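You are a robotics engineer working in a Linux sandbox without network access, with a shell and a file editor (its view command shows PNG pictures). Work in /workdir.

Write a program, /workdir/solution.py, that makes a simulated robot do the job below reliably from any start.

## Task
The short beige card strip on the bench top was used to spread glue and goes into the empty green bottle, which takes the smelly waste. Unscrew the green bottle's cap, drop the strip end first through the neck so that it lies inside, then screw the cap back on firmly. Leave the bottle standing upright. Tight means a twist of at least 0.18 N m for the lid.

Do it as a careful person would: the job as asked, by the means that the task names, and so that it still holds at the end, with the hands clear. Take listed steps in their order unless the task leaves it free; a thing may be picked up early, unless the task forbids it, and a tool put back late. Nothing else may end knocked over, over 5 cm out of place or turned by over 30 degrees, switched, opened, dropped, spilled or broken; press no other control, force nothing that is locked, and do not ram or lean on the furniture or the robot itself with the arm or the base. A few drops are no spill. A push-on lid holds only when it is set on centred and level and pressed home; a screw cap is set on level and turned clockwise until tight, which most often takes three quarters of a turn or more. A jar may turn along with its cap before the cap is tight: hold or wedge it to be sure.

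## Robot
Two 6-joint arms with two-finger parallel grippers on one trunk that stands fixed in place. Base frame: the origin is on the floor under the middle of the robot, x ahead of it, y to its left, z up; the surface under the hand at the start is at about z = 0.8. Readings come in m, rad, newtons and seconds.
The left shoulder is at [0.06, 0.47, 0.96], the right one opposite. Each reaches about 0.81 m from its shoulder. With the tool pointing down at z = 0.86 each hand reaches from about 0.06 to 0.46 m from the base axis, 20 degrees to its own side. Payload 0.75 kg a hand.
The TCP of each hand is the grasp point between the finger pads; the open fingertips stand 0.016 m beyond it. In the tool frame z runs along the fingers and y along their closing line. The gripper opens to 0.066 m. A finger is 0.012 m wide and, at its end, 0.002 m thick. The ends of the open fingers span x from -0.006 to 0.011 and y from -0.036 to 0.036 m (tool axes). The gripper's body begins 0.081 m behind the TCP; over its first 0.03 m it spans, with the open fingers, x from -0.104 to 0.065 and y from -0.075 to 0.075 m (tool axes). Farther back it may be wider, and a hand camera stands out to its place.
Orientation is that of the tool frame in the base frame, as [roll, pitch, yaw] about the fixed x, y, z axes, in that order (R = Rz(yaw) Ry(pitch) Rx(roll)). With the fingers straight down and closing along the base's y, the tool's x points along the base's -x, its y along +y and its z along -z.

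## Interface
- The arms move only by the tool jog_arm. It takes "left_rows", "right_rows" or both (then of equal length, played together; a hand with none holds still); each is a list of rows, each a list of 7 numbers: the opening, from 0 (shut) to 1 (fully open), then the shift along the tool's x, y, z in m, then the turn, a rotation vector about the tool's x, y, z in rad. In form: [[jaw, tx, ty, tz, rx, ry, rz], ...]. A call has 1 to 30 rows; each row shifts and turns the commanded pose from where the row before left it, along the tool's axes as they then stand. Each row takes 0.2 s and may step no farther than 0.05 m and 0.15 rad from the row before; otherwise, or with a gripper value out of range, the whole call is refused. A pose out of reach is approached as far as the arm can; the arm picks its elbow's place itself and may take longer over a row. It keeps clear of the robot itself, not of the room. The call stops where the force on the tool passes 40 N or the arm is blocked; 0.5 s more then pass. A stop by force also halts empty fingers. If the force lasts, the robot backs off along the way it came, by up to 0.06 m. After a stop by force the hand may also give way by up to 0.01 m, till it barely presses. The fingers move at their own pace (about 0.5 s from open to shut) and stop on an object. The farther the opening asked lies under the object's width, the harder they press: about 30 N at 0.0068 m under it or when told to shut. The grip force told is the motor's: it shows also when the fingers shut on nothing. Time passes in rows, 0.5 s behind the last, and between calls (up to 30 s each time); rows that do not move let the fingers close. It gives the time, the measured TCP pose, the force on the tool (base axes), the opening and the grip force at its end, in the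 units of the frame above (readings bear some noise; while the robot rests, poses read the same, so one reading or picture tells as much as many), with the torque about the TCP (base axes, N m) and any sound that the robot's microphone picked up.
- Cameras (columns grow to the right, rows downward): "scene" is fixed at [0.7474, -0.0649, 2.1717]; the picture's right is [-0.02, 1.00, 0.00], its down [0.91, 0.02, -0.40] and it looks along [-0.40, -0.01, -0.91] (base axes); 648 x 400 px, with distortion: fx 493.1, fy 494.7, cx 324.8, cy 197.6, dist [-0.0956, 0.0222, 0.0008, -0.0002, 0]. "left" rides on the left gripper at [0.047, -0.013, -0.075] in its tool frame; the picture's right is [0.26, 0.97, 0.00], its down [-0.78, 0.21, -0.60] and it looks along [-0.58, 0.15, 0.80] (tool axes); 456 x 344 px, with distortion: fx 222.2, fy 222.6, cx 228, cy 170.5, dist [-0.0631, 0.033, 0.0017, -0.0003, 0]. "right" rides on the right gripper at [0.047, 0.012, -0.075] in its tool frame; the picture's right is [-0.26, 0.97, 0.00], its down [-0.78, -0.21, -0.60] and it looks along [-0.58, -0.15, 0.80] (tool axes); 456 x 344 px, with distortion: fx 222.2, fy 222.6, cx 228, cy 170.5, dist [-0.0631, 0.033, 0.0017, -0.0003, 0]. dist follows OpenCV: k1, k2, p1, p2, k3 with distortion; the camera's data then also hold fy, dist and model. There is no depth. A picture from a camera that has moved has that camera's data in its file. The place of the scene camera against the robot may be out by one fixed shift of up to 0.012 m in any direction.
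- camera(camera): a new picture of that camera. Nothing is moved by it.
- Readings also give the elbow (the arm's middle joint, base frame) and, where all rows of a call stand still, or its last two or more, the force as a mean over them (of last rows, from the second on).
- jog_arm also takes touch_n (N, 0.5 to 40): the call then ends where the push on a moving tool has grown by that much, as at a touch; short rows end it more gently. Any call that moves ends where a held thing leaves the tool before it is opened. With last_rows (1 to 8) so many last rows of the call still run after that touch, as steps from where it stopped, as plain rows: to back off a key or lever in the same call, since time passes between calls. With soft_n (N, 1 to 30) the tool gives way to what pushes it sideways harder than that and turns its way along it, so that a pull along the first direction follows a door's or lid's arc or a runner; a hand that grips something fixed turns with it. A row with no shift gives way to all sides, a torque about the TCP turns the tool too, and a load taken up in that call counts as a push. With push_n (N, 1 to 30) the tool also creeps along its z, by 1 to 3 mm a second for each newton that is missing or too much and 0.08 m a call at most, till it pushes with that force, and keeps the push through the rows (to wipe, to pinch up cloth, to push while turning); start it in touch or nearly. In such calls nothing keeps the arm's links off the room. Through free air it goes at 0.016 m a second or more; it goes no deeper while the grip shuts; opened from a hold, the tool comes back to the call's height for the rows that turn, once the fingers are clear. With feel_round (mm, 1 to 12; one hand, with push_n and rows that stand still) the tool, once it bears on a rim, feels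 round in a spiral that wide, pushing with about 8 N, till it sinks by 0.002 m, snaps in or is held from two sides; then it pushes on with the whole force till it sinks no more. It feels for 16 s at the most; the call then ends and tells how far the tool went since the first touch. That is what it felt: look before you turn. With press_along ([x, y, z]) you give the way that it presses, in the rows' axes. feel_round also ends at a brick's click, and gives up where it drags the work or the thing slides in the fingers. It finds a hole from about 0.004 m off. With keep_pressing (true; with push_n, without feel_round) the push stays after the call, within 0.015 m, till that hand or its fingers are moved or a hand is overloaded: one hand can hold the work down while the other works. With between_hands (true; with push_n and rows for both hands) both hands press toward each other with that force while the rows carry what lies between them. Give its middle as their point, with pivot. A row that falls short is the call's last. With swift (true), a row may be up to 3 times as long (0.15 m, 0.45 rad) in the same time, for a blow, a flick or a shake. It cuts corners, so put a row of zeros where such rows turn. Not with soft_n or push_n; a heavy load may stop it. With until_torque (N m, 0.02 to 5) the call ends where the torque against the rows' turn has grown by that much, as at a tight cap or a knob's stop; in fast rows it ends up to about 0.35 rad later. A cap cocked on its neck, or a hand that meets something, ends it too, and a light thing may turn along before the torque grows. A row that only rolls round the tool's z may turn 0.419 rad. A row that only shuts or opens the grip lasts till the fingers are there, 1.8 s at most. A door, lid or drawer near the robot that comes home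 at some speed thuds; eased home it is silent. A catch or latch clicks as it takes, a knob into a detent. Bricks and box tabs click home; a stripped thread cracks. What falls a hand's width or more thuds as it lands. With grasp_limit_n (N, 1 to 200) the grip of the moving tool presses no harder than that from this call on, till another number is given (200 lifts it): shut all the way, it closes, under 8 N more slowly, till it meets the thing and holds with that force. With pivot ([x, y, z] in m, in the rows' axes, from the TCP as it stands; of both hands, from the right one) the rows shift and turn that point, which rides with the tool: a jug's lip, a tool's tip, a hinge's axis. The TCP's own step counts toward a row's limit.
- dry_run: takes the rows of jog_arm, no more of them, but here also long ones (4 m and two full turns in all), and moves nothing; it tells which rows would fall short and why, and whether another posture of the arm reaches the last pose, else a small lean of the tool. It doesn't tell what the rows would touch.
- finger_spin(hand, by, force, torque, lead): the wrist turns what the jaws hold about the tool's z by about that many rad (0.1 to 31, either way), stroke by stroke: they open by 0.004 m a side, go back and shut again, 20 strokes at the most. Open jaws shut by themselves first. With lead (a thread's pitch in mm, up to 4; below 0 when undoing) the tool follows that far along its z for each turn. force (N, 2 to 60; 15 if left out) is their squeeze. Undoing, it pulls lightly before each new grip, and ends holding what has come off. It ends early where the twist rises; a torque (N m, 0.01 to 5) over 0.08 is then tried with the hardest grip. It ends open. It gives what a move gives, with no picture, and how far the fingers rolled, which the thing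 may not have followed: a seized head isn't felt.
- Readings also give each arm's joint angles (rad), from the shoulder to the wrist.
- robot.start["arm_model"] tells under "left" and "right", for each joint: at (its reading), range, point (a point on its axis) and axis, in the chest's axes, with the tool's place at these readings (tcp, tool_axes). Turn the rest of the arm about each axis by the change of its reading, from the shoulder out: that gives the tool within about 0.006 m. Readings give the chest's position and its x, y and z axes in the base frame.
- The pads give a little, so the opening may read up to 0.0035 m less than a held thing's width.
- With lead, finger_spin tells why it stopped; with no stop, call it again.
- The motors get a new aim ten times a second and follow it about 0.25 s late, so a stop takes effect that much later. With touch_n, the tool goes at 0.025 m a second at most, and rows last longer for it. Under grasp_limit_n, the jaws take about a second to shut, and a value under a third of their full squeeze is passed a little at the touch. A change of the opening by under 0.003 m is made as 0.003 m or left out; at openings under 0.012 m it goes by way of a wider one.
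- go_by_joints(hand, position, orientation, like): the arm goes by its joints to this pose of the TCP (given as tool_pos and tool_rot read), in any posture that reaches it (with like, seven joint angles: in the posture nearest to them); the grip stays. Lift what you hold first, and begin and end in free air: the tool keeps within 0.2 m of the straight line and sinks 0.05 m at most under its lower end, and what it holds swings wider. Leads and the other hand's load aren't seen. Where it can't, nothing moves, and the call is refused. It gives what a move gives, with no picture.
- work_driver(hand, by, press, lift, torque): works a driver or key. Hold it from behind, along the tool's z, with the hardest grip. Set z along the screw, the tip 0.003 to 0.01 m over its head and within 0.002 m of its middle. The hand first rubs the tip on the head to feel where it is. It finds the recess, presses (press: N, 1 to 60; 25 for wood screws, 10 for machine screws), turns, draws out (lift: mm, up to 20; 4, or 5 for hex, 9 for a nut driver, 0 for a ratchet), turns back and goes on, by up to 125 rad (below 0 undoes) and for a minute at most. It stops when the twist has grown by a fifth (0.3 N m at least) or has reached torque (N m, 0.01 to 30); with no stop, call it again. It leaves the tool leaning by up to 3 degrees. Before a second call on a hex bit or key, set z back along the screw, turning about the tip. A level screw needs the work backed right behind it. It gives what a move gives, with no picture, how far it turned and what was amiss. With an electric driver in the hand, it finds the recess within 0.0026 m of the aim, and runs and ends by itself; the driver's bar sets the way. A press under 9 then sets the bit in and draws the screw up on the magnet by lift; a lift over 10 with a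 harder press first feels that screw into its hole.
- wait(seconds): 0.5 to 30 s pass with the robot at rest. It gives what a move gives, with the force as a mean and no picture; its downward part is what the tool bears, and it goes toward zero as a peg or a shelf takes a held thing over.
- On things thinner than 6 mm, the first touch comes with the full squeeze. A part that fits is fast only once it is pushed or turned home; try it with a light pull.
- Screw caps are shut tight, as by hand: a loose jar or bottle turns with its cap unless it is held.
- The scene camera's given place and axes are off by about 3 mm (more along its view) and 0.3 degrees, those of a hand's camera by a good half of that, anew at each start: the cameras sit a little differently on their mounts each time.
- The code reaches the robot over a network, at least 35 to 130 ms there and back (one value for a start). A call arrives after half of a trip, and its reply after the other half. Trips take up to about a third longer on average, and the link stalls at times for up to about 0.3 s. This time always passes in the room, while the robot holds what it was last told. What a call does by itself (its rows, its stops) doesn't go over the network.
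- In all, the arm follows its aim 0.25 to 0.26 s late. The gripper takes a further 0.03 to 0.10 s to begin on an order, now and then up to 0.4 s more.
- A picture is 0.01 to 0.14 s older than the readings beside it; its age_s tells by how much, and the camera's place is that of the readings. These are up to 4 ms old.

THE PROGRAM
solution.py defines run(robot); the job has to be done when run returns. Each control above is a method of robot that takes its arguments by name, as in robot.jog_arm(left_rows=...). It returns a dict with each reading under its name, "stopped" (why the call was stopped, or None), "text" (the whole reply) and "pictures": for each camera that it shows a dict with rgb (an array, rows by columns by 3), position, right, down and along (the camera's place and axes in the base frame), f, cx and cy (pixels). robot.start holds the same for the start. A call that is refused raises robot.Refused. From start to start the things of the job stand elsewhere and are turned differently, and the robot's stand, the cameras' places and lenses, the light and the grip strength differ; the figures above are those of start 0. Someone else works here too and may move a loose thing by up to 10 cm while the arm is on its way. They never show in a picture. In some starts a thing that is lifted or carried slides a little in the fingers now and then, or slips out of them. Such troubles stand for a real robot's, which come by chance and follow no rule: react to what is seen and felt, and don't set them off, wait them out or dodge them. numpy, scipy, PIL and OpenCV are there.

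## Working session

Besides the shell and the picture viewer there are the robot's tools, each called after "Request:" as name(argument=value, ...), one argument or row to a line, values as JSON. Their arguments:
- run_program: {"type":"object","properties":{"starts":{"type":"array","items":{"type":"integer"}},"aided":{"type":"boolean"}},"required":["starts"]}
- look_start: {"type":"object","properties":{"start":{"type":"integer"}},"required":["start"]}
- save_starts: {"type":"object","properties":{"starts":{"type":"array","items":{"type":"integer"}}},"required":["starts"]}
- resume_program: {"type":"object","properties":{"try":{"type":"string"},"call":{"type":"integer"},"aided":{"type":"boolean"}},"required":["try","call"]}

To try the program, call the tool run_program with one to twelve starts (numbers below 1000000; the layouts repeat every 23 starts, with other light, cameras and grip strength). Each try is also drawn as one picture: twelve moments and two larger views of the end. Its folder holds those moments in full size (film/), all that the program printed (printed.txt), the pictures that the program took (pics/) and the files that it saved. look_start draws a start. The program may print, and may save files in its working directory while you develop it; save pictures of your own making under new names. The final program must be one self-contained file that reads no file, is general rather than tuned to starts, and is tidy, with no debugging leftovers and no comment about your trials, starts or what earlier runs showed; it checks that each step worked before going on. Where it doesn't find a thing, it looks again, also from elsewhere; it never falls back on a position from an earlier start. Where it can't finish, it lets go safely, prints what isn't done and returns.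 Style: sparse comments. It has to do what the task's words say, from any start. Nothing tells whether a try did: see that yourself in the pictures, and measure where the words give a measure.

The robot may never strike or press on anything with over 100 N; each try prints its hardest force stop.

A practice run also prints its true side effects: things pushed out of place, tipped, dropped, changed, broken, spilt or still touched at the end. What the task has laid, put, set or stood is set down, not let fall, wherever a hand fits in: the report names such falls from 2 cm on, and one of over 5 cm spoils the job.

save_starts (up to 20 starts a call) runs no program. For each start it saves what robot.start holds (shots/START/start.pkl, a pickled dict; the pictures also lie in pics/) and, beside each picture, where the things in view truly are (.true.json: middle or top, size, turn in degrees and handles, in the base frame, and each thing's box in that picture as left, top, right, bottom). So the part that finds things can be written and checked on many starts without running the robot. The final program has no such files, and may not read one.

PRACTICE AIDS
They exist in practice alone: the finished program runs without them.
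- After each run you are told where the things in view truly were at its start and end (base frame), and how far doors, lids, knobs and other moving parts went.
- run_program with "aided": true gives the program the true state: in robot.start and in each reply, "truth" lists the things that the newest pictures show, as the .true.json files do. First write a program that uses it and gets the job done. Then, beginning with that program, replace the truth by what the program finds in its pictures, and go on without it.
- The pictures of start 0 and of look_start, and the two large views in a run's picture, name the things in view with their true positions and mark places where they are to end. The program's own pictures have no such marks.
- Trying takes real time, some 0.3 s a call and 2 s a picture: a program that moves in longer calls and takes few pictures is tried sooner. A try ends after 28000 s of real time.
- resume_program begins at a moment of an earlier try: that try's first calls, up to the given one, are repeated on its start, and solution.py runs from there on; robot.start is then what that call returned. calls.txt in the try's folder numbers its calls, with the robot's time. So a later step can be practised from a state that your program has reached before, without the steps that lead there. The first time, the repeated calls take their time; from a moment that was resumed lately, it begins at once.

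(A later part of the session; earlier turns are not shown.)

```bash
cd /workdir/src && cat c_see.py
```

```text
from b_bench import *

NECK_R, RING_R, RING_Z, RIM = 0.0127, 0.0163, 0.1863, 0.203
CAP_R, CAP_H, CAP_TOP = 0.0162, 0.016, 0.206
BODY = np.array([[0.0, 0.026], [0.006, 0.0301], [0.129, 0.0297], [0.1806, NECK_R], [RIM, NECK_R]])
LABEL = (0.04, 0.102)
STRIP_L, STRIP_W = 0.05, 0.018
CAP = np.array([[-CAP_H, CAP_R], [0.0, CAP_R]])
CAPPED = np.r_[BODY[:-1], [[CAP_TOP - CAP_H - 1e-5, NECK_R]], CAP + [CAP_TOP, 0]]
GREEN, PALE, RED, ANY = np.array([[-0.5, 1, -0.5], [0.5, 0, 0.5], [1, -0.3, 0], [0, 0, 0]])


def greenness(view):
    f = blur(view.rgb, 0.8)
    return np.clip(f @ GREEN / (f.mean(2) + 15) / 0.12 - 1, 0, 1).astype(np.float32)


def spot(view, profile, near, span):
    """Where on the bench an upright solid of this profile best covers the picture's green, and how well."""
    seen = (~view.hidden).astype(np.float32)
    green = greenness(view) * seen
    heights = np.linspace(*profile[[0, -1], 0], 16)[1:-1]
    widths = np.interp(heights, *profile.T)[:, None] * [-0.8, -0.4, 0, 0.4, 0.8, -1.4, 1.4]
    for pitch in (0.008, 0.002):
        steps = np.arange(-span, span + 1e-4, pitch)
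        feet = grid(near[0] + steps, near[1] + steps).reshape(-1, 1, 1, 3)
        across = unit(np.cross(UP, feet - view.p))
        uv = view.project(feet + (heights - profile[0, 0])[:, None, None] * UP + widths[..., None] * across)
        hit, known = (sample(v, uv.reshape(len(feet), -1, 2)).reshape(uv.shape[:3]).mean(1) for v in (green, seen))
        cover = hit[:, :5].mean(1)
        score = cover + 0.4 * (1 - known[:, :5].mean(1)) - 0.5 * hit[:, 5:].mean(1)
        best, feet = score.argmax(), feet.reshape(-1, 3)
        near, span = feet[(score > score[best] - 0.02) & (apart(feet, feet[best]) < 0.02)].mean(0), 0.014
    return near, cover[best]


def find_edges(image, uv, normals, tints, reach):
    """Along each normal, the offset and height of the step at which the tint falls off."""
    offsets = np.arange(-reach - 2, reach + 2.01, 0.5)
    along = normals[:, ::-1] * [1, -1]
    lines = uv[:, None] + offsets[:, None] * normals[:, None]
    colours = np.mean([sample(image, lines + k * along[:, None]) for k in (-1.5, 0, 1.5)], axis=0)
    drop, offsets = colours[:, :-4] - colours[:, 4:], offsets[2:-2]
    step = np.where(tints.any(1)[:, None], np.einsum('ijk,ik->ij', drop, tints), norm(drop, axis=2))
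    a, b, c = step[:, :-2], step[:, 1:-1], step[:, 2:]
    height = b * ((b >= a) & (b >= c))
    pick = np.arange(len(uv)), (height * np.exp(-0.5 * (offsets[1:-1] / reach) ** 2)).argmax(1)
    fraction = (a - c)[pick] / np.minimum((a - 2 * b + c)[pick], -1e-6)
    return offsets[1:-1][pick[1]] + 0.25 * np.clip(fraction, -1, 1), height[pick]


def fit(view, outline, p, R, spread, reaches=(12, 8, 5, 3, 2, 2)):
    """Moves a frame till its outline lies on the picture's edges. Gives it with the share of edges met."""
    image, start, start_axes = blur(view.rgb, 0.7), p, R
    prior = np.r_[spread, 1e-4] ** -2.0
    for reach in reaches:
        points, normals, tints = outline(R.T @ (view.p - p))
        points, normals = p + points @ R.T, normals @ R.T
        uv = view.project(points)
        keep = view.shows(uv) & ((points - view.p) @ view.R[:, 2] > 0.01)
        if keep.sum() < 12:
            return start, start_axes, 0.0
        points, normals, tints, uv = points[keep], normals[keep], tints[keep], uv[keep]
        flow = np.stack([view.project(points + 1e-4 * axis) - uv for axis in np.eye(3)], -1) / 1e-4
        along = np.einsum('ijk,ik->ij', flow, np.cross(normals, points - view.p))
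        outward = unit(along[:, ::-1] * [1, -1])
        outward *= np.sign(np.einsum('ij,ijk,ik->i', outward, flow, normals))[:, None]
        offset, height = find_edges(image, uv, outward, tints, reach)
        slope = np.einsum('ij,ijk->ik', outward, flow)
        J = np.c_[slope @ R, np.cross(points - p, slope) @ R]
        moved, step = np.r_[R.T @ (p - start), rotvec(start_axes.T @ R)], np.zeros(6)
        for scale in reach / np.array([1, 2, 4, 4]):
            weight = np.clip(height / 15 - 0.2, 0, 1) / (1 + ((offset - J @ step) / max(scale, 0.6)) ** 2) ** 2
            weight /= max(scale, 1.0) ** 2
            step = np.linalg.solve(J.T @ (J * weight[:, None]) + np.diag(prior), J.T @ (weight * offset) - prior * moved)
        p, R = p + R @ step[:3], R @ turn(step[3:])
    view.dbg = dict(uv=uv, good=(np.abs(offset - J @ step) < 1.2) & (height > 6), res=offset - J @ step, X=(points - p) @ R, out=outward, height=height, J=J, offset=offset, slope=slope @ R)  #D
    return p, R, np.mean((np.abs(offset - J @ step) < 1.2) & (height > 6))


def pierced(points, eye, profile, begin, end):
    """Whether the lines of sight cut the solid between these distances beyond the points."""
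    along = points[:, None] + np.arange(begin, end, 0.002)[:, None] * unit(points - eye)[:, None]
    return (norm(along[..., :2], axis=-1) < np.interp(along[..., 2], *profile.T, left=0, right=0) - 3e-4).any(1)


def flanks(eye, profile, heights):
    radius = np.interp(heights, *profile.T)
    slope = (np.interp(heights + 5e-4, *profile.T) - np.interp(heights - 5e-4, *profile.T)) / 1e-3
    cosine = (radius - slope * (heights - eye[2])) / norm(eye[:2])
    seen = np.abs(cosine) < 0.98
    angle = bearing(eye) + np.r_[np.arccos(cosine[seen]), -np.arccos(cosine[seen])]
    radius, slope, heights = (np.tile(v[seen], 2) for v in (radius, slope, heights))
    out = np.c_[np.cos(angle), np.sin(angle)]
    return np.c_[out * radius[:, None], heights], np.c_[out, -slope]


def circle(eye, radius, height):
    """Points of a level circle, their outward normals as seen, and how far each faces the eye."""
    angle = np.linspace(0, 2 * np.pi, 60, endpoint=False)
    out = np.c_[np.cos(angle), np.sin(angle), 0 * angle]
    points = out * radius + height * UP
    normals = unit(np.cross(np.cross(UP, out), points - eye))
    return points, normals * np.sign((normals * out).sum(1))[:, None], (unit(eye - points) * out).sum(1)


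def rims(profile):
    return np.concatenate([circle(UP, radius, height)[0] for height, radius in profile])


def gather(parts):
    return [np.concatenate(v) for v in zip(*((p, n, np.broadcast_to(t, p.shape)) for p, n, t in parts))]


def bottle_outline(eye, capped):
    profile, radius, height = (CAPPED, CAP_R, CAP_TOP) if capped else (BODY, NECK_R, RIM)
    parts = [(*flanks(eye, BODY, np.arange(0.008, 0.178, 0.003)), GREEN)]
    for level, sign in zip(LABEL, (-1, 1)):
        points, normals, facing = circle(eye, 0.03, level)
        near = facing > 0.15
        parts.append((points[near], normals[near] * sign * np.sign(normals[near, 2:]), RED))
    top, top_normals, facing = circle(eye, radius, height)
    outer = (facing > 0) != (eye[2] > height)
    heads = [(*flanks(eye, profile, np.arange(0.192, height - 0.001, 0.002)), capped), (top[outer], top_normals[outer], capped)]
    if eye[2] > RING_Z:
        heads.append((*circle(eye, RING_R, RING_Z)[:2], True))
    for points, normals, pale in heads:
        backed = pierced(points, eye, BODY, 0.004, 0.22)
        parts.append((points[~backed], normals[~backed], GREEN))
        if pale:
            parts.append((points[backed], normals[backed], PALE))
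    if capped and eye[2] > height:
        parts.append((top[~outer], top_normals[~outer], ANY))
    points, normals, tints = gather(parts)
    seen = ~pierced(points, eye, profile, -0.22, -0.003)
    return points[seen], normals[seen], tints[seen]


def strip_outline(eye, free):
    """In a frame at the pinch, with z toward the free end and y across the strip. The lit rear end has two edges."""
    face, half, rear = 0.001 * np.sign(eye[0]), STRIP_W / 2, free - STRIP_L
    parts = []
    for a, b, outward, tint in (((face, -half, free), (face, half, free), (0, 0, 1), (RED - GREEN) / 4),
                                ((face, -half, rear), (face, half, rear), (0, 0, 1), PALE),
                                ((-face, -half, rear), (-face, half, rear), (0, 0, -1), PALE),
                                ((face, -half, rear), (face, -half, free), (0, -1, 0), ANY),
                                ((face, half, rear), (face, half, free), (0, 1, 0), ANY)):
        points = np.linspace(a, b, int(norm(np.subtract(a, b)) / 0.001))[1:-1]
        normals = unit(np.cross(points[-1] - points[0], points - eye))
        parts.append((points, normals * np.sign(normals @ outward)[:, None], tint))
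    return gather(parts)


def cap_outline(eye):
    """In a frame at the middle of the cap's top."""
    top, top_normals, facing = circle(eye, CAP_R, 0.0)
    low, low_normals, low_facing = circle(eye, CAP_R, -CAP_H)
    return gather([(top, top_normals, np.where(facing[:, None] > 0, ANY, GREEN)),
                   (low[low_facing > 0], low_normals[low_facing > 0], GREEN),
                   (*flanks(eye, CAP, np.arange(-0.014, -0.001, 0.002)), GREEN)])


def strip_in(view, low, high):
    """The middle and axis of the pale patch between two corners of the bench that is shaped like the strip, or None."""
    cell = 0.001
    points = grid(np.arange(low[0], high[0], cell), np.arange(low[1], high[1], cell), BENCH + 0.002)
    uv = view.project(points)
    colour = blur(sample(view.rgb, uv) + 2, 0.7)
    wood = sample(patched(wood_mask(view.rgb), 2).astype(np.float32), uv, cv2.INTER_NEAREST)
    wood *= (points - view.p) @ view.R[:, 2] > 0.02

    def widely(image):
        small = cv2.resize(image, None, fx=0.125, fy=0.125, interpolation=cv2.INTER_AREA)
        return cv2.resize(blur(small, 4), image.shape[1::-1])

    share = widely(wood) + 1e-5
    red, green, blue = np.log(colour / (widely(colour * wood[..., None]) / share[..., None] + 1e-3)).transpose(2, 0, 1)
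    pale = morph((green > 0.25) & (blue > 0.15) & (green > red) & (red > 0.1) & (share > 0.05), cv2.MORPH_OPEN, 2)
    count, label, stats, _ = cv2.connectedComponentsWithStats(pale.astype(np.uint8))
    outside = np.pad(colour[1:-1, 1:-1].max(2) < 3, 1, constant_values=True)
    found = []
    for k in range(1, count):
        if not 400e-6 < stats[k, 4] * cell ** 2 < 2000e-6:
            continue
        near = morph(label == k, cv2.MORPH_DILATE, 3)
        around = morph(label == k, cv2.MORPH_DILATE, 8) & ~near
        halfway = (np.median(colour[label == k, 1]) + np.median(colour[around, 1])) / 2
        patch = points[morph(near & (colour[..., 1] > halfway), cv2.MORPH_OPEN, 1)]
        if len(patch) < 100 or outside[near].any():
            continue
        spread, axes = np.linalg.eigh(np.cov(patch[:, :2].T))
        width, length = np.sqrt(12 * spread)
        misfit = [(length - STRIP_L) / 0.005, (width - STRIP_W) / 0.003,
                  (1 - len(patch) * cell ** 2 / (length * width)) / 0.06, (1 - wood[around].mean()) / 0.3]
        found.append((norm(misfit) ** 2, on_bench(patch.mean(0)), np.r_[axes[:, 1], 0]))
    note('strip', [(round(a, 1), b.round(4), round(np.degrees(bearing(c)))) for a, b, c in sorted(found, key=lambda f: f[0])[:2]])  #D
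    misfit, *place = min(found, key=lambda f: f[0], default=[np.inf])
    return place if misfit < 4 else None
```

```bash
cd /workdir/src && cat d_hand.py
```

```text
from c_see import *

Load = namedtuple('Load', 'name width tilt outline corners tip p R spread')


class Robot:
    """The robot's calls, with the newest readings kept."""

    def __init__(self, robot):
        self.robot, self.readings = robot, robot.start

    def call(self, name, **arguments):
        try:
            reply = getattr(self.robot, name)(**arguments)
        except self.robot.Refused as refusal:
            raise Setback(f'{name} was refused: {refusal}')
        if 'left_tool_pos' in reply:
            self.readings = reply
        return reply

    def view(self, camera):
        return View(self.call('camera', camera=camera)['pictures'][camera])


class Hand:
    """One arm. Its poses are the readings corrected by the joint offsets that its camera has shown."""
    UPPER, FORE, TOOL = np.array([0.0595, 0, 0.3]), 0.3, 0.1998
    LINKS = (0 * UP, UPPER, FORE * UP, 0 * UP, 0 * UP, TOOL * UP)
    SAG = np.array([0, -1.2, 0, 0, 0, 0])
    FINGER = np.array([[x, y, z] for z, xs, thick in (
        (0.016, (-0.003, 0.008), 0.003), (-0.02, (-0.009, 0.02), 0.014),
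        (-0.045, (-0.014, 0.028), 0.022), (-0.06, (-0.02, 0.03), 0.03)) for x in xs
        for y in (0.05 * (0.016 - z), thick)])
    HULL = np.array([[x, side * y, z] for side in (-1, 1) for xs, ys, zs in (
        ((-0.005, 0.01), (0.023,), (0.016,)), ((-0.01, 0.02), (0.034,), (-0.02,)), ((-0.015, 0.025), (0.045,), (-0.05,)),
        ((-0.03, 0.03), (0.04, 0.075), (-0.081, -0.105)), ((-0.104, -0.06, 0.065), (0.025,), (-0.081, -0.13)),
        ((-0.04, 0.04), (0.035,), (-0.16, -0.2, -0.24))) for x in xs for y in ys for z in zs])
    WIDEST = 0.066

    def __init__(self, robot, side):
        self.robot, self.side = robot, side
        start, used = robot.robot.start, [0, 1, 3, 4, 5, 6]
        model = start['arm_model'][side]
        self.shoulder = np.add(start['chest position'], model['point'][1])
        self.limits = np.array(model['range'])[used].T
        self.signs = np.where((side == 'left') & np.array([1, 0, 0, 1, 0, 1], bool), -1, 1)
        self.offsets, self.shift = np.zeros(6), np.zeros(3)
        self.doubt = np.diag(np.array([0.02, 0.008, 0.008, 0.05, 0.035, 0.08, 0.008, 0.008, 0.005]) ** 2)
        self.slack, self.opening = np.zeros(6), 1.0
        self.load = self.tip = self.way_out = None

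    def read(self, name):
        return np.array(self.robot.readings[f'{self.side}_{name}'])

    def gap(self):
        return float(self.read('finger_gap'))

    def read_pose(self):
        return self.read('tool_pos'), Rotation.from_euler('xyz', self.read('tool_rot')).as_matrix()

    def chain(self, q):
        p, R, axes, pivots = self.shoulder, np.eye(3), [], []
        for angle, k, link in zip(q, (2, 1, 1, 2, 1, 2), self.LINKS):
            axes.append(R[:, k])
            pivots.append(p)
            R = R @ turn(np.eye(3)[k] * angle)
            p = p + R @ link
        return p, R, np.c_[np.cross(axes, p - pivots), axes].T

    def joints(self):
        q = np.delete(self.read('joint angles'), 2) * self.signs
        (p, R), (near, near_axes, J) = self.read_pose(), self.chain(q)
        weight = np.repeat([1, 0.3], 3)
        J, miss = J * weight[:, None], np.r_[p - near, rotvec(R @ near_axes.T)] * weight
        return q + np.linalg.solve(J.T @ J + 1e-3 * np.eye(6), J.T @ miss)

    def pose(self):
        p, R, _ = self.chain(self.joints() + self.offsets)
        return p + self.shift, R

    def solve(self, p, R, like=(0, 0, 0, 0, 1.0, 0), margin=0.03):
        """The joint readings for a pose, nearest to the given ones, or None if it is out of reach."""
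        wrist = p - self.shift - self.shoulder - self.TOOL * R[:, 2]
        span, upper = norm(wrist), norm(self.UPPER)
        if not 0.15 < span < upper + self.FORE - margin / 3:
            return None
        lean, base = np.arctan2(norm(wrist[:2]), wrist[2]), bearing(wrist)
        shoulder = lean - np.arccos((upper ** 2 + span ** 2 - self.FORE ** 2) / (2 * upper * span))
        shoulder -= np.arctan2(self.UPPER[0], self.UPPER[2])
        fore = lean + np.arccos((self.FORE ** 2 + span ** 2 - upper ** 2) / (2 * self.FORE * span))
        M = (turn([0, 0, base]) @ turn([0, fore, 0])).T @ R
        a, b, c = np.arctan2(M[1, 2], M[0, 2]), np.arccos(np.clip(M[2, 2], -1, 1)), np.arctan2(M[2, 1], -M[2, 0])
        options = [wrap(np.r_[base, shoulder, fore - shoulder, angles] - self.offsets)
                   for angles in ((a, b, c), (a + np.pi, -b, c + np.pi))]
        options = [q for q in options if (q > self.limits[0] + margin).all() and (q < self.limits[1] - margin).all()]
        return min(options, key=lambda q: norm(q[3:5] - like[3:5]), default=None)

    def hull(self, q):
        p, R, _ = self.chain(q + self.offsets)
        wrist = p - self.TOOL * R[:, 2]
        elbow = self.shoulder + turn(q[0] * UP) @ turn([0, q[1], 0]) @ self.UPPER
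        return np.r_[p + self.HULL @ R.T, np.linspace(wrist, elbow, 5) - 0.04 * UP] + self.shift

    def heading(self, p):
        return bearing(p - self.shoulder)

    def look(self, bench=None):
        """A picture placed by the corrected pose. With the bench given, the correction is renewed from it."""
        view = self.robot.view(self.side)
        p, R = self.read_pose()
        for side in (-1, 1):
            view.hide(p + (self.FINGER + [0, self.gap() / 2, 0]) * [1, side, 1] @ R.T)
        eye, eye_axes = R.T @ (view.p - p), R.T @ view.R
        p, R = self.pose()
        view.p, view.R = p + R @ eye, R @ eye_axes
        found = bench and bench.locate(view)
        if bench and not found: note('level failed', getattr(bench, 'score', 0))  #D
        if found:
            self.learn(view, *found)
            p, R = self.pose()
            view.p, view.R = p + R @ eye, R @ eye_axes
        if self.load:
            self.see_load(view)
        return view

    def holds(self):
        return bool(self.load) and abs(self.gap() - self.load.width) < 0.003

    def take(self, load):
        self.load, self.tip = load, load.p + load.R @ load.tip
        return self.holds()

    def see_load(self, view):
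        """Renews the tip of the held thing, in the hand's frame, and hides it in the view."""
        load, (p, R) = self.load, self.pose()
        if not self.holds():
            raise Setback(f'the {load.name} slipped out of the fingers')
        fits = [fit(view, load.outline, p + R @ load.p, R @ turn([0, pitch, 0]) @ load.R, load.spread, (8, 5, 3, 2, 2))
                for pitch in (0, 0.1, -0.1)]
        note('   fits', [(round(np.degrees(rotvec((R @ load.R).T @ f[1])[1]), 1), round(f[2], 2)) for f in fits])  #D
        origin, axes, quality = max(fits, key=lambda f: f[2])
        note('held', load.name, (load.R.T @ (R.T @ (origin - p) - load.p) * 1e3).round(1), np.degrees(rotvec((R @ load.R).T @ axes)).round(1), round(quality, 2))  #D
        keep('load', p=view.p, R=view.R, hidden=view.hidden, pose=(p, R), name=load.name, uv=view.dbg['uv'], good=view.dbg['good'])  #D
        if quality < 0.45:
            raise Setback(f'the {load.name} sits badly in the fingers')
        self.tip = R.T @ (origin + axes @ load.tip - p)
        view.hide(origin + load.corners @ axes.T)

    def learn(self, view, p, R, covariance):
        self.doubt += np.diag(np.repeat([0.0007, 0.002, 0.0003], 3) ** 2)
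        tip, _, J = self.chain(self.joints() + self.offsets)
        J[:3] += np.cross(J[3:].T, view.p - tip - self.shift).T
        H = np.c_[J, np.eye(6, 3)]
        miss = np.r_[p - view.p, rotvec(R @ view.R.T)]
        spread = H @ self.doubt @ H.T + 6 * covariance + np.diag(np.repeat([0.0007, 0.003], 3) ** 2)
        gain = self.doubt @ H.T @ np.linalg.inv(spread)
        step = gain @ miss
        self.offsets, self.shift = self.offsets + step[:6], self.shift + step[6:]
        self.doubt -= gain @ H @ self.doubt
        note(self.side, 'level innov', (miss[:3] * 1e3).round(1), np.degrees(miss[3:]).round(1), 'chi %.0f' % (miss @ np.linalg.solve(spread, miss)), np.degrees(self.offsets).round(1), (self.shift * 1e3).round(1))  #D

    def play(self, steps, **options):
        rows = [[self.opening, *map(float, step)] for step in steps]
        for first in range(0, len(rows), 30):
            reply = self.robot.call('jog_arm', **{f'{self.side}_rows': rows[first:first + 30]}, **options)
            if reply['stopped']:
                self.slack = -self.SAG
                note('STOP', reply['stopped'][:150])  #D
                return reply['stopped']
        return None

    @staticmethod
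    def backlash(q):
        """How far each joint's aim has to lead it before it moves; the shoulder's grows with its load."""
        return np.array([0.0025, 0.006 + 0.009 * (np.sin(q[1] + 0.2) + np.sin(q[1] + q[2])), 0.006, 0.003, 0.003, 0.002])

    def follow(self, path, **options):
        """Goes through joint readings, leading each joint by its play. Gives the reason of a stop."""
        begin = q = self.joints()
        slack, steps = self.slack.copy(), []
        p, R, _ = self.chain(q + self.backlash(q) * (self.SAG + slack))
        for aim in path:
            moving = np.abs(aim - q) * len(path) > 0.0015
            slack[moving], q = np.sign(aim - q)[moving], aim
            next_p, next_R, _ = self.chain(q + self.backlash(q) * (self.SAG + slack))
            shift, twist = R.T @ (next_p - p), rotvec(R.T @ next_R)
            n = int(max(norm(shift) / 0.049, norm(twist) / 0.148)) + 1
            steps += [np.r_[turn(twist * k / n).T @ shift, twist] / n for k in range(n)]
            p, R = next_p, next_R
        stopped = self.play(steps + [np.zeros(6)] * 2, **options)
        if not stopped:
            end = self.joints()
            self.slack = np.where(np.abs(end - begin) > 0.003, slack, np.clip((q - end) / self.backlash(q) + slack, -1, 1))
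        a, A, _ = self.chain(q + self.offsets); b, B = self.pose()  #D
        note(' ', self.side[0], 't%.0f' % self.robot.readings['time'], b.round(4), 'err', ((b - a - self.shift) * 1e3).round(1), np.degrees(rotvec(B @ A.T)).round(1), 'F', self.read('wrist_force'), 'gap', self.read('finger_gap'), 'q', self.joints().round(1))  #D
        return stopped

    def line(self, p, R=None, step=0.035, **options):
        start, start_axes = self.pose()
        twist = np.zeros(3) if R is None else rotvec(start_axes.T @ R)
        n = int(max(norm(p - start) / step, norm(twist) / 0.11)) + 1
        path = [self.joints()]
        for k in np.arange(1, n + 1) / n:
            q = self.solve(start + (p - start) * k, start_axes @ turn(twist * k), path[-1], margin=0)
            if q is None or np.abs(q - path[-1]).max() > 0.9:
                raise Setback(f'the {self.side} hand cannot go straight to {p.round(3)}')
            path.append(q)
        return self.follow(path[1:], **options)

    def move(self, p, R=None, step=0.035):
        stopped = self.line(p, R, step)
        if stopped:
            raise Setback(stopped)

    def settle(self, p, R, within=0.001, tries=5):
        for _ in range(tries):
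            self.move(p, R)
            now, axes = self.pose()
            if apart(now, p) < within and abs(now[2] - p[2]) < within + 0.002 and norm(rotvec(axes.T @ R)) < 0.02:
                break

    def swing(self, goal):
        start = self.joints()
        n = int(np.max(np.abs(goal - start) / [0.06, 0.06, 0.08, 0.12, 0.12, 0.14])) + 1
        stopped = self.follow(np.linspace(start, goal, n + 1)[1:])
        if stopped:
            raise Setback(stopped)

    def nudge(self, shift):
        """Shifts the commanded pose, whatever the hand bears on. Gives how far the hand went."""
        before, R = self.pose()
        n = int(norm(shift) / 0.003) + 1
        self.play([np.r_[R.T @ shift / n, 0, 0, 0]] * n + [np.zeros(6)] * 2)
        note('  nudge', shift.round(4), self.pose()[0].round(4), self.read('wrist_force'))  #D
        return self.pose()[0] - before

    def touch_down(self, p, R):
        """Lowers the hand toward p till it sinks no more, then eases off."""
        aim = p + 0.003 * UP
        self.move(aim, R, step=0.004)
        for _ in range(8):
            if self.read('wrist_force')[2] > 18:
                break
            aim = aim - 0.0025 * UP
            if self.nudge(-0.0025 * UP)[2] > -0.0007 and self.pose()[0][2] - aim[2] > 0.006:
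                break
        self.nudge(np.clip(self.pose()[0][2] - aim[2], 0.003, 0.012) * UP)

    def roll(self, angle, rise=0.0, pace=0.3, **options):
        n = int(abs(angle) / pace) + 1
        stopped = self.play([[0, 0, -rise / n, 0, 0, angle / n]] * n + [np.zeros(6)] * 2, **options)
        note(' ', self.side[0], 'roll t%.0f' % self.robot.readings['time'], self.pose()[0].round(4), self.joints()[5].round(2), 'F', self.read('wrist_force'), self.read('torque'), 'gap', self.read('finger_gap'))  #D
        return stopped

    def grip(self, gap, force=200):
        self.opening = min(gap / self.WIDEST, 1.0)
        self.play([np.zeros(6)] * (4 if force > 30 else 10), grasp_limit_n=force)
        note(' ', self.side[0], 'grip', gap, self.read('finger_gap'), self.read('gripper_force'), self.pose()[0].round(4))  #D
        return self.gap()
```

```bash
cd /workdir/src && cat e_job.py
```

```text
from d_hand import *

TIP = np.array([0.0075, 0, 0.016])
GRIP_Z, GRIP_TILT, CAP_GRIP, STROKE, LIFT, LEAN, SLANT = 0.095, 1.42, 0.003, 2.8, 0.014, 0.5, 0.35
CLUTTER_H, TORQUE, TRIES = 0.13, 0.3, 8
HELD_CAP = Load('cap', 0.031, 0.0, cap_outline, rims(CAP), -CAP_H * UP, CAP_GRIP * UP, np.diag([1, -1, -1]),
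                [0.004, 0.001, 0.004, 0.01, 0.1])
Pinch = namedtuple('Pinch', 'hand along skew tilt')


def held_strip(plan):
    free, axes = 0.04 - 0.009 * np.tan(abs(plan.skew)), turn([0, plan.tilt - np.pi / 2, 0])
    corners = np.array(list(product((-0.001, 0.001), (-STRIP_W / 2, STRIP_W / 2), (free - STRIP_L, free))))
    return Load('strip', STRIP_W, plan.tilt, partial(strip_outline, free=free), corners, free * UP,
                TIP - 0.001 * axes[:, 0], axes, [0.001, 0.001, 0.003, 0.02, 0.1])


def pinch_pose(plan, middle, axis):
    axis = axis * np.sign(axis @ plan.along)
    R = tool_axes(bearing(axis) + plan.skew, plan.tilt)
    return middle - (0.015 - 0.009 * np.tan(abs(plan.skew))) * axis - R @ TIP, R


def from_bottle(points, foot):
    outside = apart(points, foot[..., None, :]) - np.interp(points[:, 2] - BENCH, *CAPPED.T)
    above = points[:, 2] - BENCH - CAP_TOP
    return (np.hypot(outside.clip(0), above.clip(0)) + np.maximum(outside, above).clip(None, 0)).min(-1)


class Job:
    def __init__(self, robot):
        self.robot = Robot(robot)
        self.left, self.right = Hand(self.robot, 'left'), Hand(self.robot, 'right')
        self.bench = self.foot = self.home = self.strip = self.cap = None
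        self.capped, self.tight, self.upset, self.tried = True, True, True, []

    # Moving about

    def from_clutter(self, points):
        return np.maximum(self.bench.back - 0.01 - points[:, 0], points[:, 2] - BENCH - CLUTTER_H).min()

    def clearance(self, hand, q):
        points = hand.hull(q)
        room = points[:, 2].min() - BENCH
        if self.foot is not None:
            room = min(room, from_bottle(points, self.foot), self.from_clutter(points))
        return room

    def travel(self, hand, p, R, like=(0, 0, 0, 0, 1.0, 0)):
        """Takes a hand to a pose by its joints, drawn in on the way where that keeps it clearer."""
        start, goal = hand.joints(), hand.solve(p, R, like, margin=0.01)
        if goal is None:
            raise Setback(f'the {hand.side} hand cannot reach {p.round(3)}')
        first, last = (np.r_[q[0], -0.3, 1.5, q[3:]] for q in (start, goal))
        routes = [[goal], [(start + last) / 2, goal], [(first + goal) / 2, goal], [first, last, goal]]

        def room(route):
            path = np.concatenate([np.linspace(a, b, 9)[1:] for a, b in zip([start] + route, route)])
            return min(0.03, *(self.clearance(hand, q) for q in path))

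        note('  room', np.round([room(r) for r in routes], 3))  #D
        for q in max(routes, key=room):
            hand.swing(q)

    def leave(self, hand):
        """Takes a hand out of its work, opened unless it carries something."""
        way, hand.way_out = hand.way_out, None
        if not hand.holds():
            hand.load = None
        if way is not None:
            if not hand.load:
                hand.grip(hand.WIDEST)
            try:
                hand.line(hand.pose()[0] + way, step=0.012)
            except Setback:
                hand.nudge(way)

    def free_spot(self, hand):
        middle, sign = (self.bench.front + self.bench.back) / 2, np.sign(hand.shoulder[1])
        spots = grid([middle - 0.02], sign * np.arange(0.34, 0.49, 0.02))[0]
        others = [p for p in (self.foot, self.cap, self.strip and self.strip[0]) if p is not None]
        return max(spots, key=lambda p: min(0.2, *(apart(p, other) for other in others)))

    def put_down(self, hand):
        load, place = hand.load, self.free_spot(hand)
        R = tool_axes(0, load.tilt)
        p = place - R @ hand.tip
        self.travel(hand, p + 0.08 * UP, R)
        hand.way_out = 0.08 * UP
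        hand.move(p + 0.012 * UP, R, step=0.015)
        hand.touch_down(p, R)
        if load is HELD_CAP:
            self.cap = place
        hand.load = None
        self.leave(hand)

    def rest(self, hand):
        self.leave(hand)
        if hand.load:
            self.put_down(hand)
        place = np.array([0.27, 0.45 * np.sign(hand.shoulder[1]), 1.13])
        if norm(hand.pose()[0] - place) > 0.03:
            self.travel(hand, place, tool_axes(0))

    def clear_hands(self):
        self.rest(self.left)
        self.rest(self.right)

    # Finding things

    def overviews(self):
        """Views of the whole bench: the fixed camera's, then those of the hands."""
        self.clear_hands()
        view = self.robot.view('scene')
        self.bench = self.bench or Bench(view)
        yield view
        for hand in (self.left, self.right):
            for heading in -np.sign(hand.shoulder[1]) * np.array([0.3, 0.8, 1.2]):
                self.travel(hand, on_bench(hand.shoulder) + 0.36 * toward(heading) + 0.3 * UP, tool_axes(heading))
                yield hand.look(self.bench)
            self.rest(hand)

    def find_bottle(self):
        for view in self.overviews():
            foot, cover = spot(view, CAPPED if self.capped else BODY, np.array([0.4, 0.1, BENCH]), 0.4)
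            note('scene bottle', foot.round(4), round(cover, 2))  #D
            if cover > 0.7:
                self.foot = foot
                return
        raise Lost('no upright green bottle is in sight')

    def strip_on_bench(self, view):
        return strip_in(view, (self.bench.front - 0.02, -0.55), (self.bench.back + 0.07, 0.55))

    def find_strip(self):
        for view in self.overviews():
            self.strip = self.strip_on_bench(view)
            if self.strip:
                return
        raise Lost('the card strip is not in sight')

    def find_cap(self):
        """Finds the cap on the bench, or else takes it to be on the bottle."""
        for view in self.overviews():
            view.hide(self.foot + rims(BODY + [0, 0.012]))
            place, cover = spot(view, CAP, np.array([0.4, 0.1, BENCH]), 0.45)
            note('scene cap', place.round(4), round(cover, 2))  #D
            if cover > 0.7:
                self.cap = place
                return
        self.capped = True

    def refresh(self):
        if self.upset:
            self.find_bottle()
            if not self.capped and self.cap is None:
                self.find_cap()
            self.upset = False

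    def see_bottle(self, hand, level=False):
        """Renews the bottle's place from a hand's picture. Gives the middle of its mouth."""
        view = hand.look(self.bench if level else None)
        outline = partial(bottle_outline, capped=self.capped)
        near, cover = spot(view, BODY, self.foot, 0.13)
        fits = [fit(view, outline, start, np.eye(3), [0.02, 0.02, 0.002, 0.01, 0.01]) for start in (near, self.foot)]
        foot, axes, quality = max(fits, key=lambda f: f[2])
        note('bottle', near.round(4), round(cover, 2), foot.round(4), (foot + RIM * axes[:, 2]).round(4), np.degrees(rotvec(axes)).round(1), np.round([f[2] for f in fits], 2), hasattr(view, 'dbg') and len(view.dbg['uv']))  #D
        keep('bottle', p=view.p, R=view.R, hidden=view.hidden, foot=foot, axes=axes, capped=self.capped, side=hand.side, before=self.foot, pose=hand.pose())  #D
        if quality < 0.5:
            raise Setback('the bottle is not where it was')
        moved = apart(foot, self.foot)
        self.foot = on_bench(foot + GRIP_Z * axes[:, 2])
        if moved > 0.035:
            raise Setback('the bottle has moved')
        return foot + RIM * axes[:, 2]

    def see_neck(self, hand):
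        view = hand.look()
        points, _, facing = circle(view.p - self.foot, NECK_R, RIM - 0.008)
        note('neck', sample(greenness(view), view.project(self.foot + points[None, facing > 0.2])).mean().round(2))  #D
        if sample(greenness(view), view.project(self.foot + points[None, facing > 0.2])).mean() < 0.35:
            raise Setback('the bottle is not under the strip')

    def see_strip(self, hand, level=False):
        middle, axis = self.strip
        found = strip_in(hand.look(self.bench if level else None), middle - 0.08, middle + 0.08)
        if not found or apart(found[0], middle) > 0.03 or abs(found[1] @ axis) < 0.97:
            raise Setback('the strip is not where it was')
        self.strip = found

    def see_cap(self, level=False):
        view = self.left.look(self.bench if level else None)
        view.hide(self.foot + rims(BODY + [0, 0.005]))
        near, cover = spot(view, CAP, self.cap, 0.04)
        top, _, quality = fit(view, cap_outline, near + CAP_H * UP, np.eye(3), [0.02, 0.02, 0.002, 0.01, 0.01])
        note('loose cap', near.round(4), round(cover, 2), top.round(4), round(quality, 2))  #D
        keep('cap', p=view.p, R=view.R, hidden=view.hidden, top=top)  #D
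        self.cap = on_bench(top) if quality > 0.5 else None
        if self.cap is None:
            raise Setback('the cap is not where it was')

    # Planning

    def side_grip(self, foot, back=0.0):
        heading = self.right.heading(foot)
        return foot + GRIP_Z * UP - back * toward(heading), tool_axes(heading, GRIP_TILT)

    def can_hold(self, foot):
        return self.right.solve(*self.side_grip(foot, -0.005), margin=0.04) is not None

    def drop_axes(self, hand, foot, tilt, lean=0.0):
        """The hand's axes that hang a strip, pinched with this tilt, end down and leaning in its own plane."""
        side = np.sign(hand.shoulder[1])
        heading = hand.heading(foot) + 0.25 * side
        return turn(side * lean * toward(heading)) @ tool_axes(heading, np.pi / 2 - tilt, np.pi)

    def can_drop(self, hand, foot, tilt):
        axes = (self.drop_axes(hand, foot, tilt, lean) for lean in (0, LEAN))
        return all(hand.solve(foot + (RIM + 0.06) * UP - R @ TIP, R) is not None for R in axes)

    def pinches(self):
        """The ways to pinch the strip, as (cost, plan, points that the hand takes up)."""
        middle, axis = self.strip
        for hand, end, skew, tilt in product((self.right, self.left), (1, -1), np.linspace(-0.75, 0.75, 11),
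                                             (0.4, 0.52, 0.66, 0.8)):
            plan = Pinch(hand, end * axis, skew, tilt)
            p, R = pinch_pose(plan, middle, axis)
            postures = [hand.solve(p + shift, R, margin=0.04) for shift in (0 * UP, 0.025 * UP - 0.05 * R[:, 2], 0.08 * UP)]
            if any(q is None or abs(q[4]) < 0.25 or abs(q[5]) > 2.9 for q in postures):
                continue
            points = np.concatenate([hand.hull(q) for q in postures])
            cost = (skew / 0.4) ** 2 + ((tilt - 0.5) / 0.3) ** 2 + max(1.5 - self.from_clutter(points) / 0.01, 0) ** 2
            cost += 4 * (hand is self.left) + 3 * sum(norm(rotvec(R.T @ old)) < 0.2 for old in self.tried)
            yield cost, plan, points

    def plan(self, with_strip):
        """Where the bottle is to stand for both hands to work on it, and how to pinch the strip then."""
        spots = grid(np.arange(self.bench.front + 0.06, self.bench.back - 0.04, 0.02), np.arange(-0.1, 0.3, 0.02))
        spots = np.r_[[self.foot], spots.reshape(-1, 3)]
        reach = apart(spots, self.left.shoulder), apart(spots, self.right.shoulder)
        costs = 4 * apart(spots, self.foot) + (np.clip(reach[0] - 0.46, 0, 1) / 0.035) ** 2
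        costs += (np.clip(reach[1] - 0.66, 0, 1) / 0.04) ** 2 + 1.5 * (np.arange(len(spots)) > 0)
        usable = (reach[0] < 0.505) & np.array([self.can_hold(spot) for spot in spots])
        for other in (self.cap, self.strip and self.strip[0]):
            if other is not None:
                usable[1:] &= apart(spots[1:], other) > 0.08
        spots, costs = spots[usable], costs[usable]
        options = []
        if len(spots) and not with_strip:
            options.append((costs, None))
        elif len(spots):
            drops = cache(lambda hand, tilt: np.array([self.can_drop(hand, spot, tilt) for spot in spots]))
            for cost, plan, points in self.pinches():
                cramped = (1 - from_bottle(points, spots) / 0.04).clip(0) ** 2
                options.append((np.where(drops(plan.hand, plan.tilt), costs + cost + 12 * cramped, np.inf), plan))
        costs, plan = min(options, key=lambda option: option[0].min(), default=(np.array([np.inf]), None))
        note('plan', costs.min().round(1), plan and (plan.hand.side, plan.along.round(2), round(plan.skew, 2), plan.tilt), self.foot.round(3), len(spots) and spots[costs.argmin()].round(3))  #D
        if costs.min() > 25:
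            raise Setback('the things are out of reach')
        return spots[costs.argmin()], plan

    # The bottle

    def reach_bottle(self):
        hand = self.right
        hand.grip(hand.WIDEST)
        for back, height, tilt in ((0.24, 0.24, 0.1), (0.16, 0.2, 0.5)):
            heading = hand.heading(self.foot)
            self.travel(hand, self.foot - back * toward(heading) + height * UP, tool_axes(heading, tilt))
            self.see_bottle(hand, level=True)
        self.travel(hand, *self.side_grip(self.foot, 0.11), like=np.zeros(6))
        hand.way_out = -0.09 * toward(hand.heading(self.foot))
        for back in (0.075, 0.05, 0.027):
            self.see_bottle(hand)
            hand.settle(*self.side_grip(self.foot, back), within=0.0015)
        self.see_bottle(hand)
        hand.move(*self.side_grip(self.foot, -0.003), step=0.008)

    def hold_bottle(self):
        if self.right.way_out is None:
            self.reach_bottle()
        if self.right.grip(0) < 0.05:
            raise Setback('the fingers missed the bottle')
        self.home = self.foot if self.home is None else self.home

    def over_mouth(self, roll):
        """Brings the left hand, or the cap in it, over the bottle's mouth. Gives the mouth and the hand's axes."""
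        hand = self.left
        heading = hand.heading(self.foot)
        R = tool_axes(heading, 0, roll)
        self.leave(hand)
        self.travel(hand, self.foot + 0.275 * UP, tool_axes(heading))
        self.see_bottle(hand, level=True)
        self.travel(hand, self.foot + 0.26 * UP, R)
        hand.way_out = 0.06 * UP
        mouth = self.see_bottle(hand, level=True)
        hand.settle(mouth + (0.012 * UP - R @ hand.tip if hand.load else 0.03 * UP), R)
        return self.see_bottle(hand), R

    def grip_cap(self, roll):
        hand = self.left
        hand.grip(0.05)
        mouth, R = self.over_mouth(roll)
        hand.settle(mouth + (CAP_TOP - RIM + CAP_GRIP) * UP, R)
        if not 0.022 < hand.grip(0) < 0.037:
            raise Setback('the fingers missed the top of the bottle')
        self.home = self.foot if self.home is None else self.home

    def bring(self, goal):
        """Carries the bottle to a place and sets it down."""
        if apart(self.foot, goal) < 0.012:
            return
        if self.can_hold(self.foot) and self.can_hold(goal):
            hand = self.right
            self.rest(self.left)
            self.hold_bottle()
            swivel = turn((hand.heading(goal) - hand.heading(self.foot)) * UP)
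        else:
            hand, swivel = self.left, np.eye(3)
            self.rest(self.right)
            self.grip_cap(0)
        gap, (p, R) = hand.gap(), hand.pose()
        end, self.foot = goal + swivel @ (p - self.foot), goal
        try:
            hand.move(p + LIFT * UP, R, step=0.004)
            hand.settle(p + LIFT * UP, R, within=0.002, tries=2)
            hand.move(end + LIFT * UP, swivel @ R, step=0.01)
        finally:
            now, axes = hand.pose()
            hand.way_out = axes @ R.T @ hand.way_out
            if hand.gap() > gap - 0.006:
                hand.touch_down(now * LEVEL + p[2] * UP, axes)
        if hand.gap() < gap - 0.006:
            raise Setback('the bottle slipped')
        hand.grip(hand.WIDEST)
        if hand is self.left:
            self.rest(hand)

    # The cap

    def take_cap_off(self):
        hand = self.left
        self.hold_bottle()
        self.grip_cap(STROKE)
        self.tight = False
        if not hand.take(HELD_CAP):
            self.capped = False
            raise Lost('the cap is not in sight')
        hand.load = None
        hand.move(hand.pose()[0] + 0.002 * UP)
        stopped = hand.roll(-STROKE - hand.joints()[5], rise=0.004)
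        if stopped:
            raise Setback(stopped)
        (p, R), low = hand.pose(), self.right.pose()[0]
        hand.move(p + 0.018 * UP, R, step=0.003)
        note('lift', hand.pose()[0] - p, self.right.pose()[0] - low, hand.gap())  #D
        if (hand.pose()[0] - p - self.right.pose()[0] + low)[2] < 0.011 or hand.gap() < 0.025:
            raise Setback('the cap is still on')
        self.capped = False
        hand.take(HELD_CAP)

    def fetch_cap(self):
        hand, R = self.left, tool_axes(0)
        hand.grip(0.055)
        self.travel(hand, self.cap + 0.15 * UP, R)
        hand.way_out = 0.08 * UP
        self.see_cap(level=True)
        hand.settle(self.cap + 0.045 * UP, R, within=0.002)
        self.see_cap()
        hand.settle(self.cap + (CAP_H + CAP_GRIP) * UP, R)
        hand.grip(0)
        self.cap = None
        if not hand.take(HELD_CAP):
            raise Setback('the fingers missed the cap')
        hand.move(hand.pose()[0] + 0.015 * UP, step=0.005)
        hand.look()

    def seat_cap(self):
        """Sets the cap on aslant, draws it till its low side hooks on the neck, and levels it under a light push."""
        hand, tip = self.left, self.left.tip
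        mouth, level = self.over_mouth(0.4 - STROKE)
        aside = level[:, 1]

        def pose(offset, height, lean):
            R = turn(lean * np.cross(UP, aside)) @ level
            return mouth + offset * aside + height * UP - R @ tip, R

        def height():
            p, R = hand.pose()
            return (p + R @ tip - mouth)[2]

        def tell(tag):  #D
            p, R = hand.pose(); c = p + R @ tip - mouth  #D
            note('AT', tag, np.round(np.array([c @ np.cross(aside, UP), c @ aside, c[2]]) * 1e3, 1), hand.read('wrist_force'))  #D

        for _ in range(4):
            tip = tip if norm(hand.tip - tip) < 0.004 else hand.tip
            hand.move(*pose(0.005, 0.014, SLANT))
            hand.settle(*pose(0.005, 0.008, SLANT), tries=2)
            hand.move(*pose(0.005, -0.001, SLANT), step=0.002)
            downward = dict(push_n=2, press_along=list(-hand.pose()[1][2]))
            hand.play([np.zeros(6)] * 4, **downward)
            landed = height()
            tell('landed')  #D
            hand.line(*pose(-0.005, height(), SLANT), step=0.0015, **downward)
            tell('slid')  #D
            hand.line(*pose(-0.003, height(), 0), step=0.0015, push_n=2)
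            tell('level')  #D
            hand.roll(0.6, pace=0.1, push_n=3)
            tell('turned')  #D
            if height() < max(landed - 0.004, -0.007) and hand.holds():
                self.capped, hand.load = True, None
                return mouth
            hand.move(hand.pose()[0] + 0.014 * UP, step=0.003)
            hand.move(*pose(0, 0.014, 0))
            mouth = self.see_bottle(hand)
        raise Setback('the cap does not go over the neck')

    def tighten(self, mouth):
        hand, turned = self.left, 0.0
        for _ in range(3):
            hand.grip(0.042)
            hand.roll(-STROKE - hand.joints()[5])
            hand.settle(mouth + 0.009 * UP, tool_axes(hand.heading(mouth), 0, -STROKE))
            if abs(hand.grip(0) - HELD_CAP.width) > 0.003:
                raise Setback('the fingers missed the cap')
            hand.move(hand.pose()[0] - 0.002 * UP)
            hand.look()  #D
            begin = hand.joints()[5]
            stopped = hand.roll(STROKE - begin, rise=-0.004, pace=0.2, until_torque=TORQUE)
            turned += hand.joints()[5] - begin
            hand.look(); note('TURNED', np.degrees(turned).round(), hand.read('torque'), self.right.read('torque'), show())  #D
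            if stopped:
                break
        if 'torque' not in (stopped or '') or turned < 3.5:
            raise Setback(f'the cap is not tight after {np.degrees(turned):.0f} degrees')

    # The strip

    def pinch(self, plan):
        hand = plan.hand
        heading = hand.heading(self.strip[0])
        hand.grip(0.04)
        self.travel(hand, self.strip[0] - 0.17 * toward(heading) + 0.25 * UP, tool_axes(heading, 0.1))
        self.see_strip(hand, level=True)
        p, R = pinch_pose(plan, *self.strip)
        self.tried.append(R)
        self.travel(hand, p + 0.025 * UP - 0.05 * R[:, 2], R)
        hand.way_out = 0.08 * UP
        self.see_strip(hand, level=True)
        p, R = pinch_pose(plan, *self.strip)
        hand.settle(p + 0.02 * UP - 0.02 * R[:, 2], R, within=0.002)
        self.see_strip(hand)
        p, R = pinch_pose(plan, *self.strip)
        hand.settle(p + 0.012 * UP, R)
        hand.touch_down(p, R)
        for _ in range(4):
            if hand.grip(0, 6) < STRIP_W + 0.0008:
                break
            hand.nudge(0.002 * UP)
        if not hand.take(held_strip(plan)):
            raise Setback('the fingers missed the strip')
        hand.move(hand.pose()[0] + 0.02 * UP, step=0.005)
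        self.leave(hand)
        if not hand.load:
            raise Setback('the strip slipped out of the fingers')
        self.tried.pop()

    def insert(self, hand):
        """Hooks the strip's low corner into the mouth, leads it to the wall, straightens it and lets go."""
        side, tilt = np.sign(hand.shoulder[1]), hand.load.tilt
        ahead = unit(self.drop_axes(hand, self.foot, tilt)[:, 2] * LEVEL)
        across = side * np.cross(ahead, UP)

        def pose(aside, height, lean=LEAN, back=0.0):
            R = self.drop_axes(hand, self.foot, tilt, lean)
            corner = hand.tip + [0, side * STRIP_W / 2, 0]
            return mouth + aside * across + height * UP - back * ahead - R @ corner, R

        mouth = self.foot + RIM * UP
        self.travel(hand, *pose(0.004, 0.03, back=0.11))
        mouth = self.see_bottle(hand, level=True)
        hand.way_out = 0.06 * UP - 0.02 * ahead
        hand.settle(*pose(0.004, 0.015, back=0.07), within=0.002)
        mouth = self.see_bottle(hand)
        hand.move(*pose(0.004, 0.018))
        self.see_neck(hand)
        hand.settle(*pose(0.004, 0.005))
        for way in ((0.004, -0.004), (0.011, -0.005), (0.012, -0.007, LEAN / 2), (0.012, -0.012, 0), (0.009, -0.02, 0)):
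            hand.move(*pose(*way), step=0.003)
            p, R = hand.pose(); c = p + R @ (hand.tip + [0, side * STRIP_W / 2, 0]) - mouth; note('CORNER', way, np.round(np.array([c @ across, c[2], c @ ahead]) * 1e3, 1))  #D
            if way[0] == 0.011: hand.look()  #D
        self.see_neck(hand)
        hand.grip(0.04)
        self.leave(hand)

    # The steps of the job

    def unscrew(self):
        self.refresh()
        if self.capped:
            self.find_strip()
            self.bring(self.plan(True)[0])
            self.take_cap_off()
        self.clear_hands()
        if self.cap is None:
            raise Setback('the cap slipped out of the fingers')

    def drop_strip(self):
        self.refresh()
        self.find_strip()
        place, plan = self.plan(True)
        self.bring(place)
        self.leave(self.right)
        if plan.hand is self.left:
            self.rest(self.right)
        self.pinch(plan)
        self.insert(plan.hand)
        self.strip = self.strip_on_bench(next(self.overviews()))
        if self.strip:
            raise Setback('the strip fell beside the bottle')

    def screw_on(self):
        self.refresh()
        self.bring(self.plan(False)[0])
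        if self.capped:
            self.take_cap_off()
        else:
            self.hold_bottle()
            self.fetch_cap()
        self.tighten(self.seat_cap())
        self.tight = True
        self.leave(self.left)

    def put_back(self):
        self.refresh()
        self.bring(self.home)
        self.find_bottle()
        if apart(self.foot, self.home) > 0.04:
            raise Setback('the bottle is not in its place')

    def attempt(self, step):
        """Runs a step till it works or a thing is lost. Tells whether it worked."""
        for _ in range(TRIES):
            note('=====', step.__name__, _)  #D
            try:
                step()
                return True
            except Setback as setback:
                print(f'Setback in {step.__name__}: {setback}')
                self.upset = True
                if isinstance(setback, Lost):
                    break
        return False


def run(robot):
    job = Job(robot)
    inside = job.attempt(job.unscrew) and job.attempt(job.drop_strip)
    closed = job.tight or job.attempt(job.screw_on)
    standing = job.home is None or job.attempt(job.put_back)
    clear = job.attempt(job.clear_hands)
    undone = [text for done, text in (
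        (inside, 'the strip is not known to be in the bottle'), (closed, 'the cap is not on tight'),
        (standing, 'the bottle is not known to stand in its place'), (clear, 'the hands are not clear')) if not done]
    print('Not done: ' + '; '.join(undone) if undone else 'Done: the strip is in the bottle and the cap is on tight.')
```

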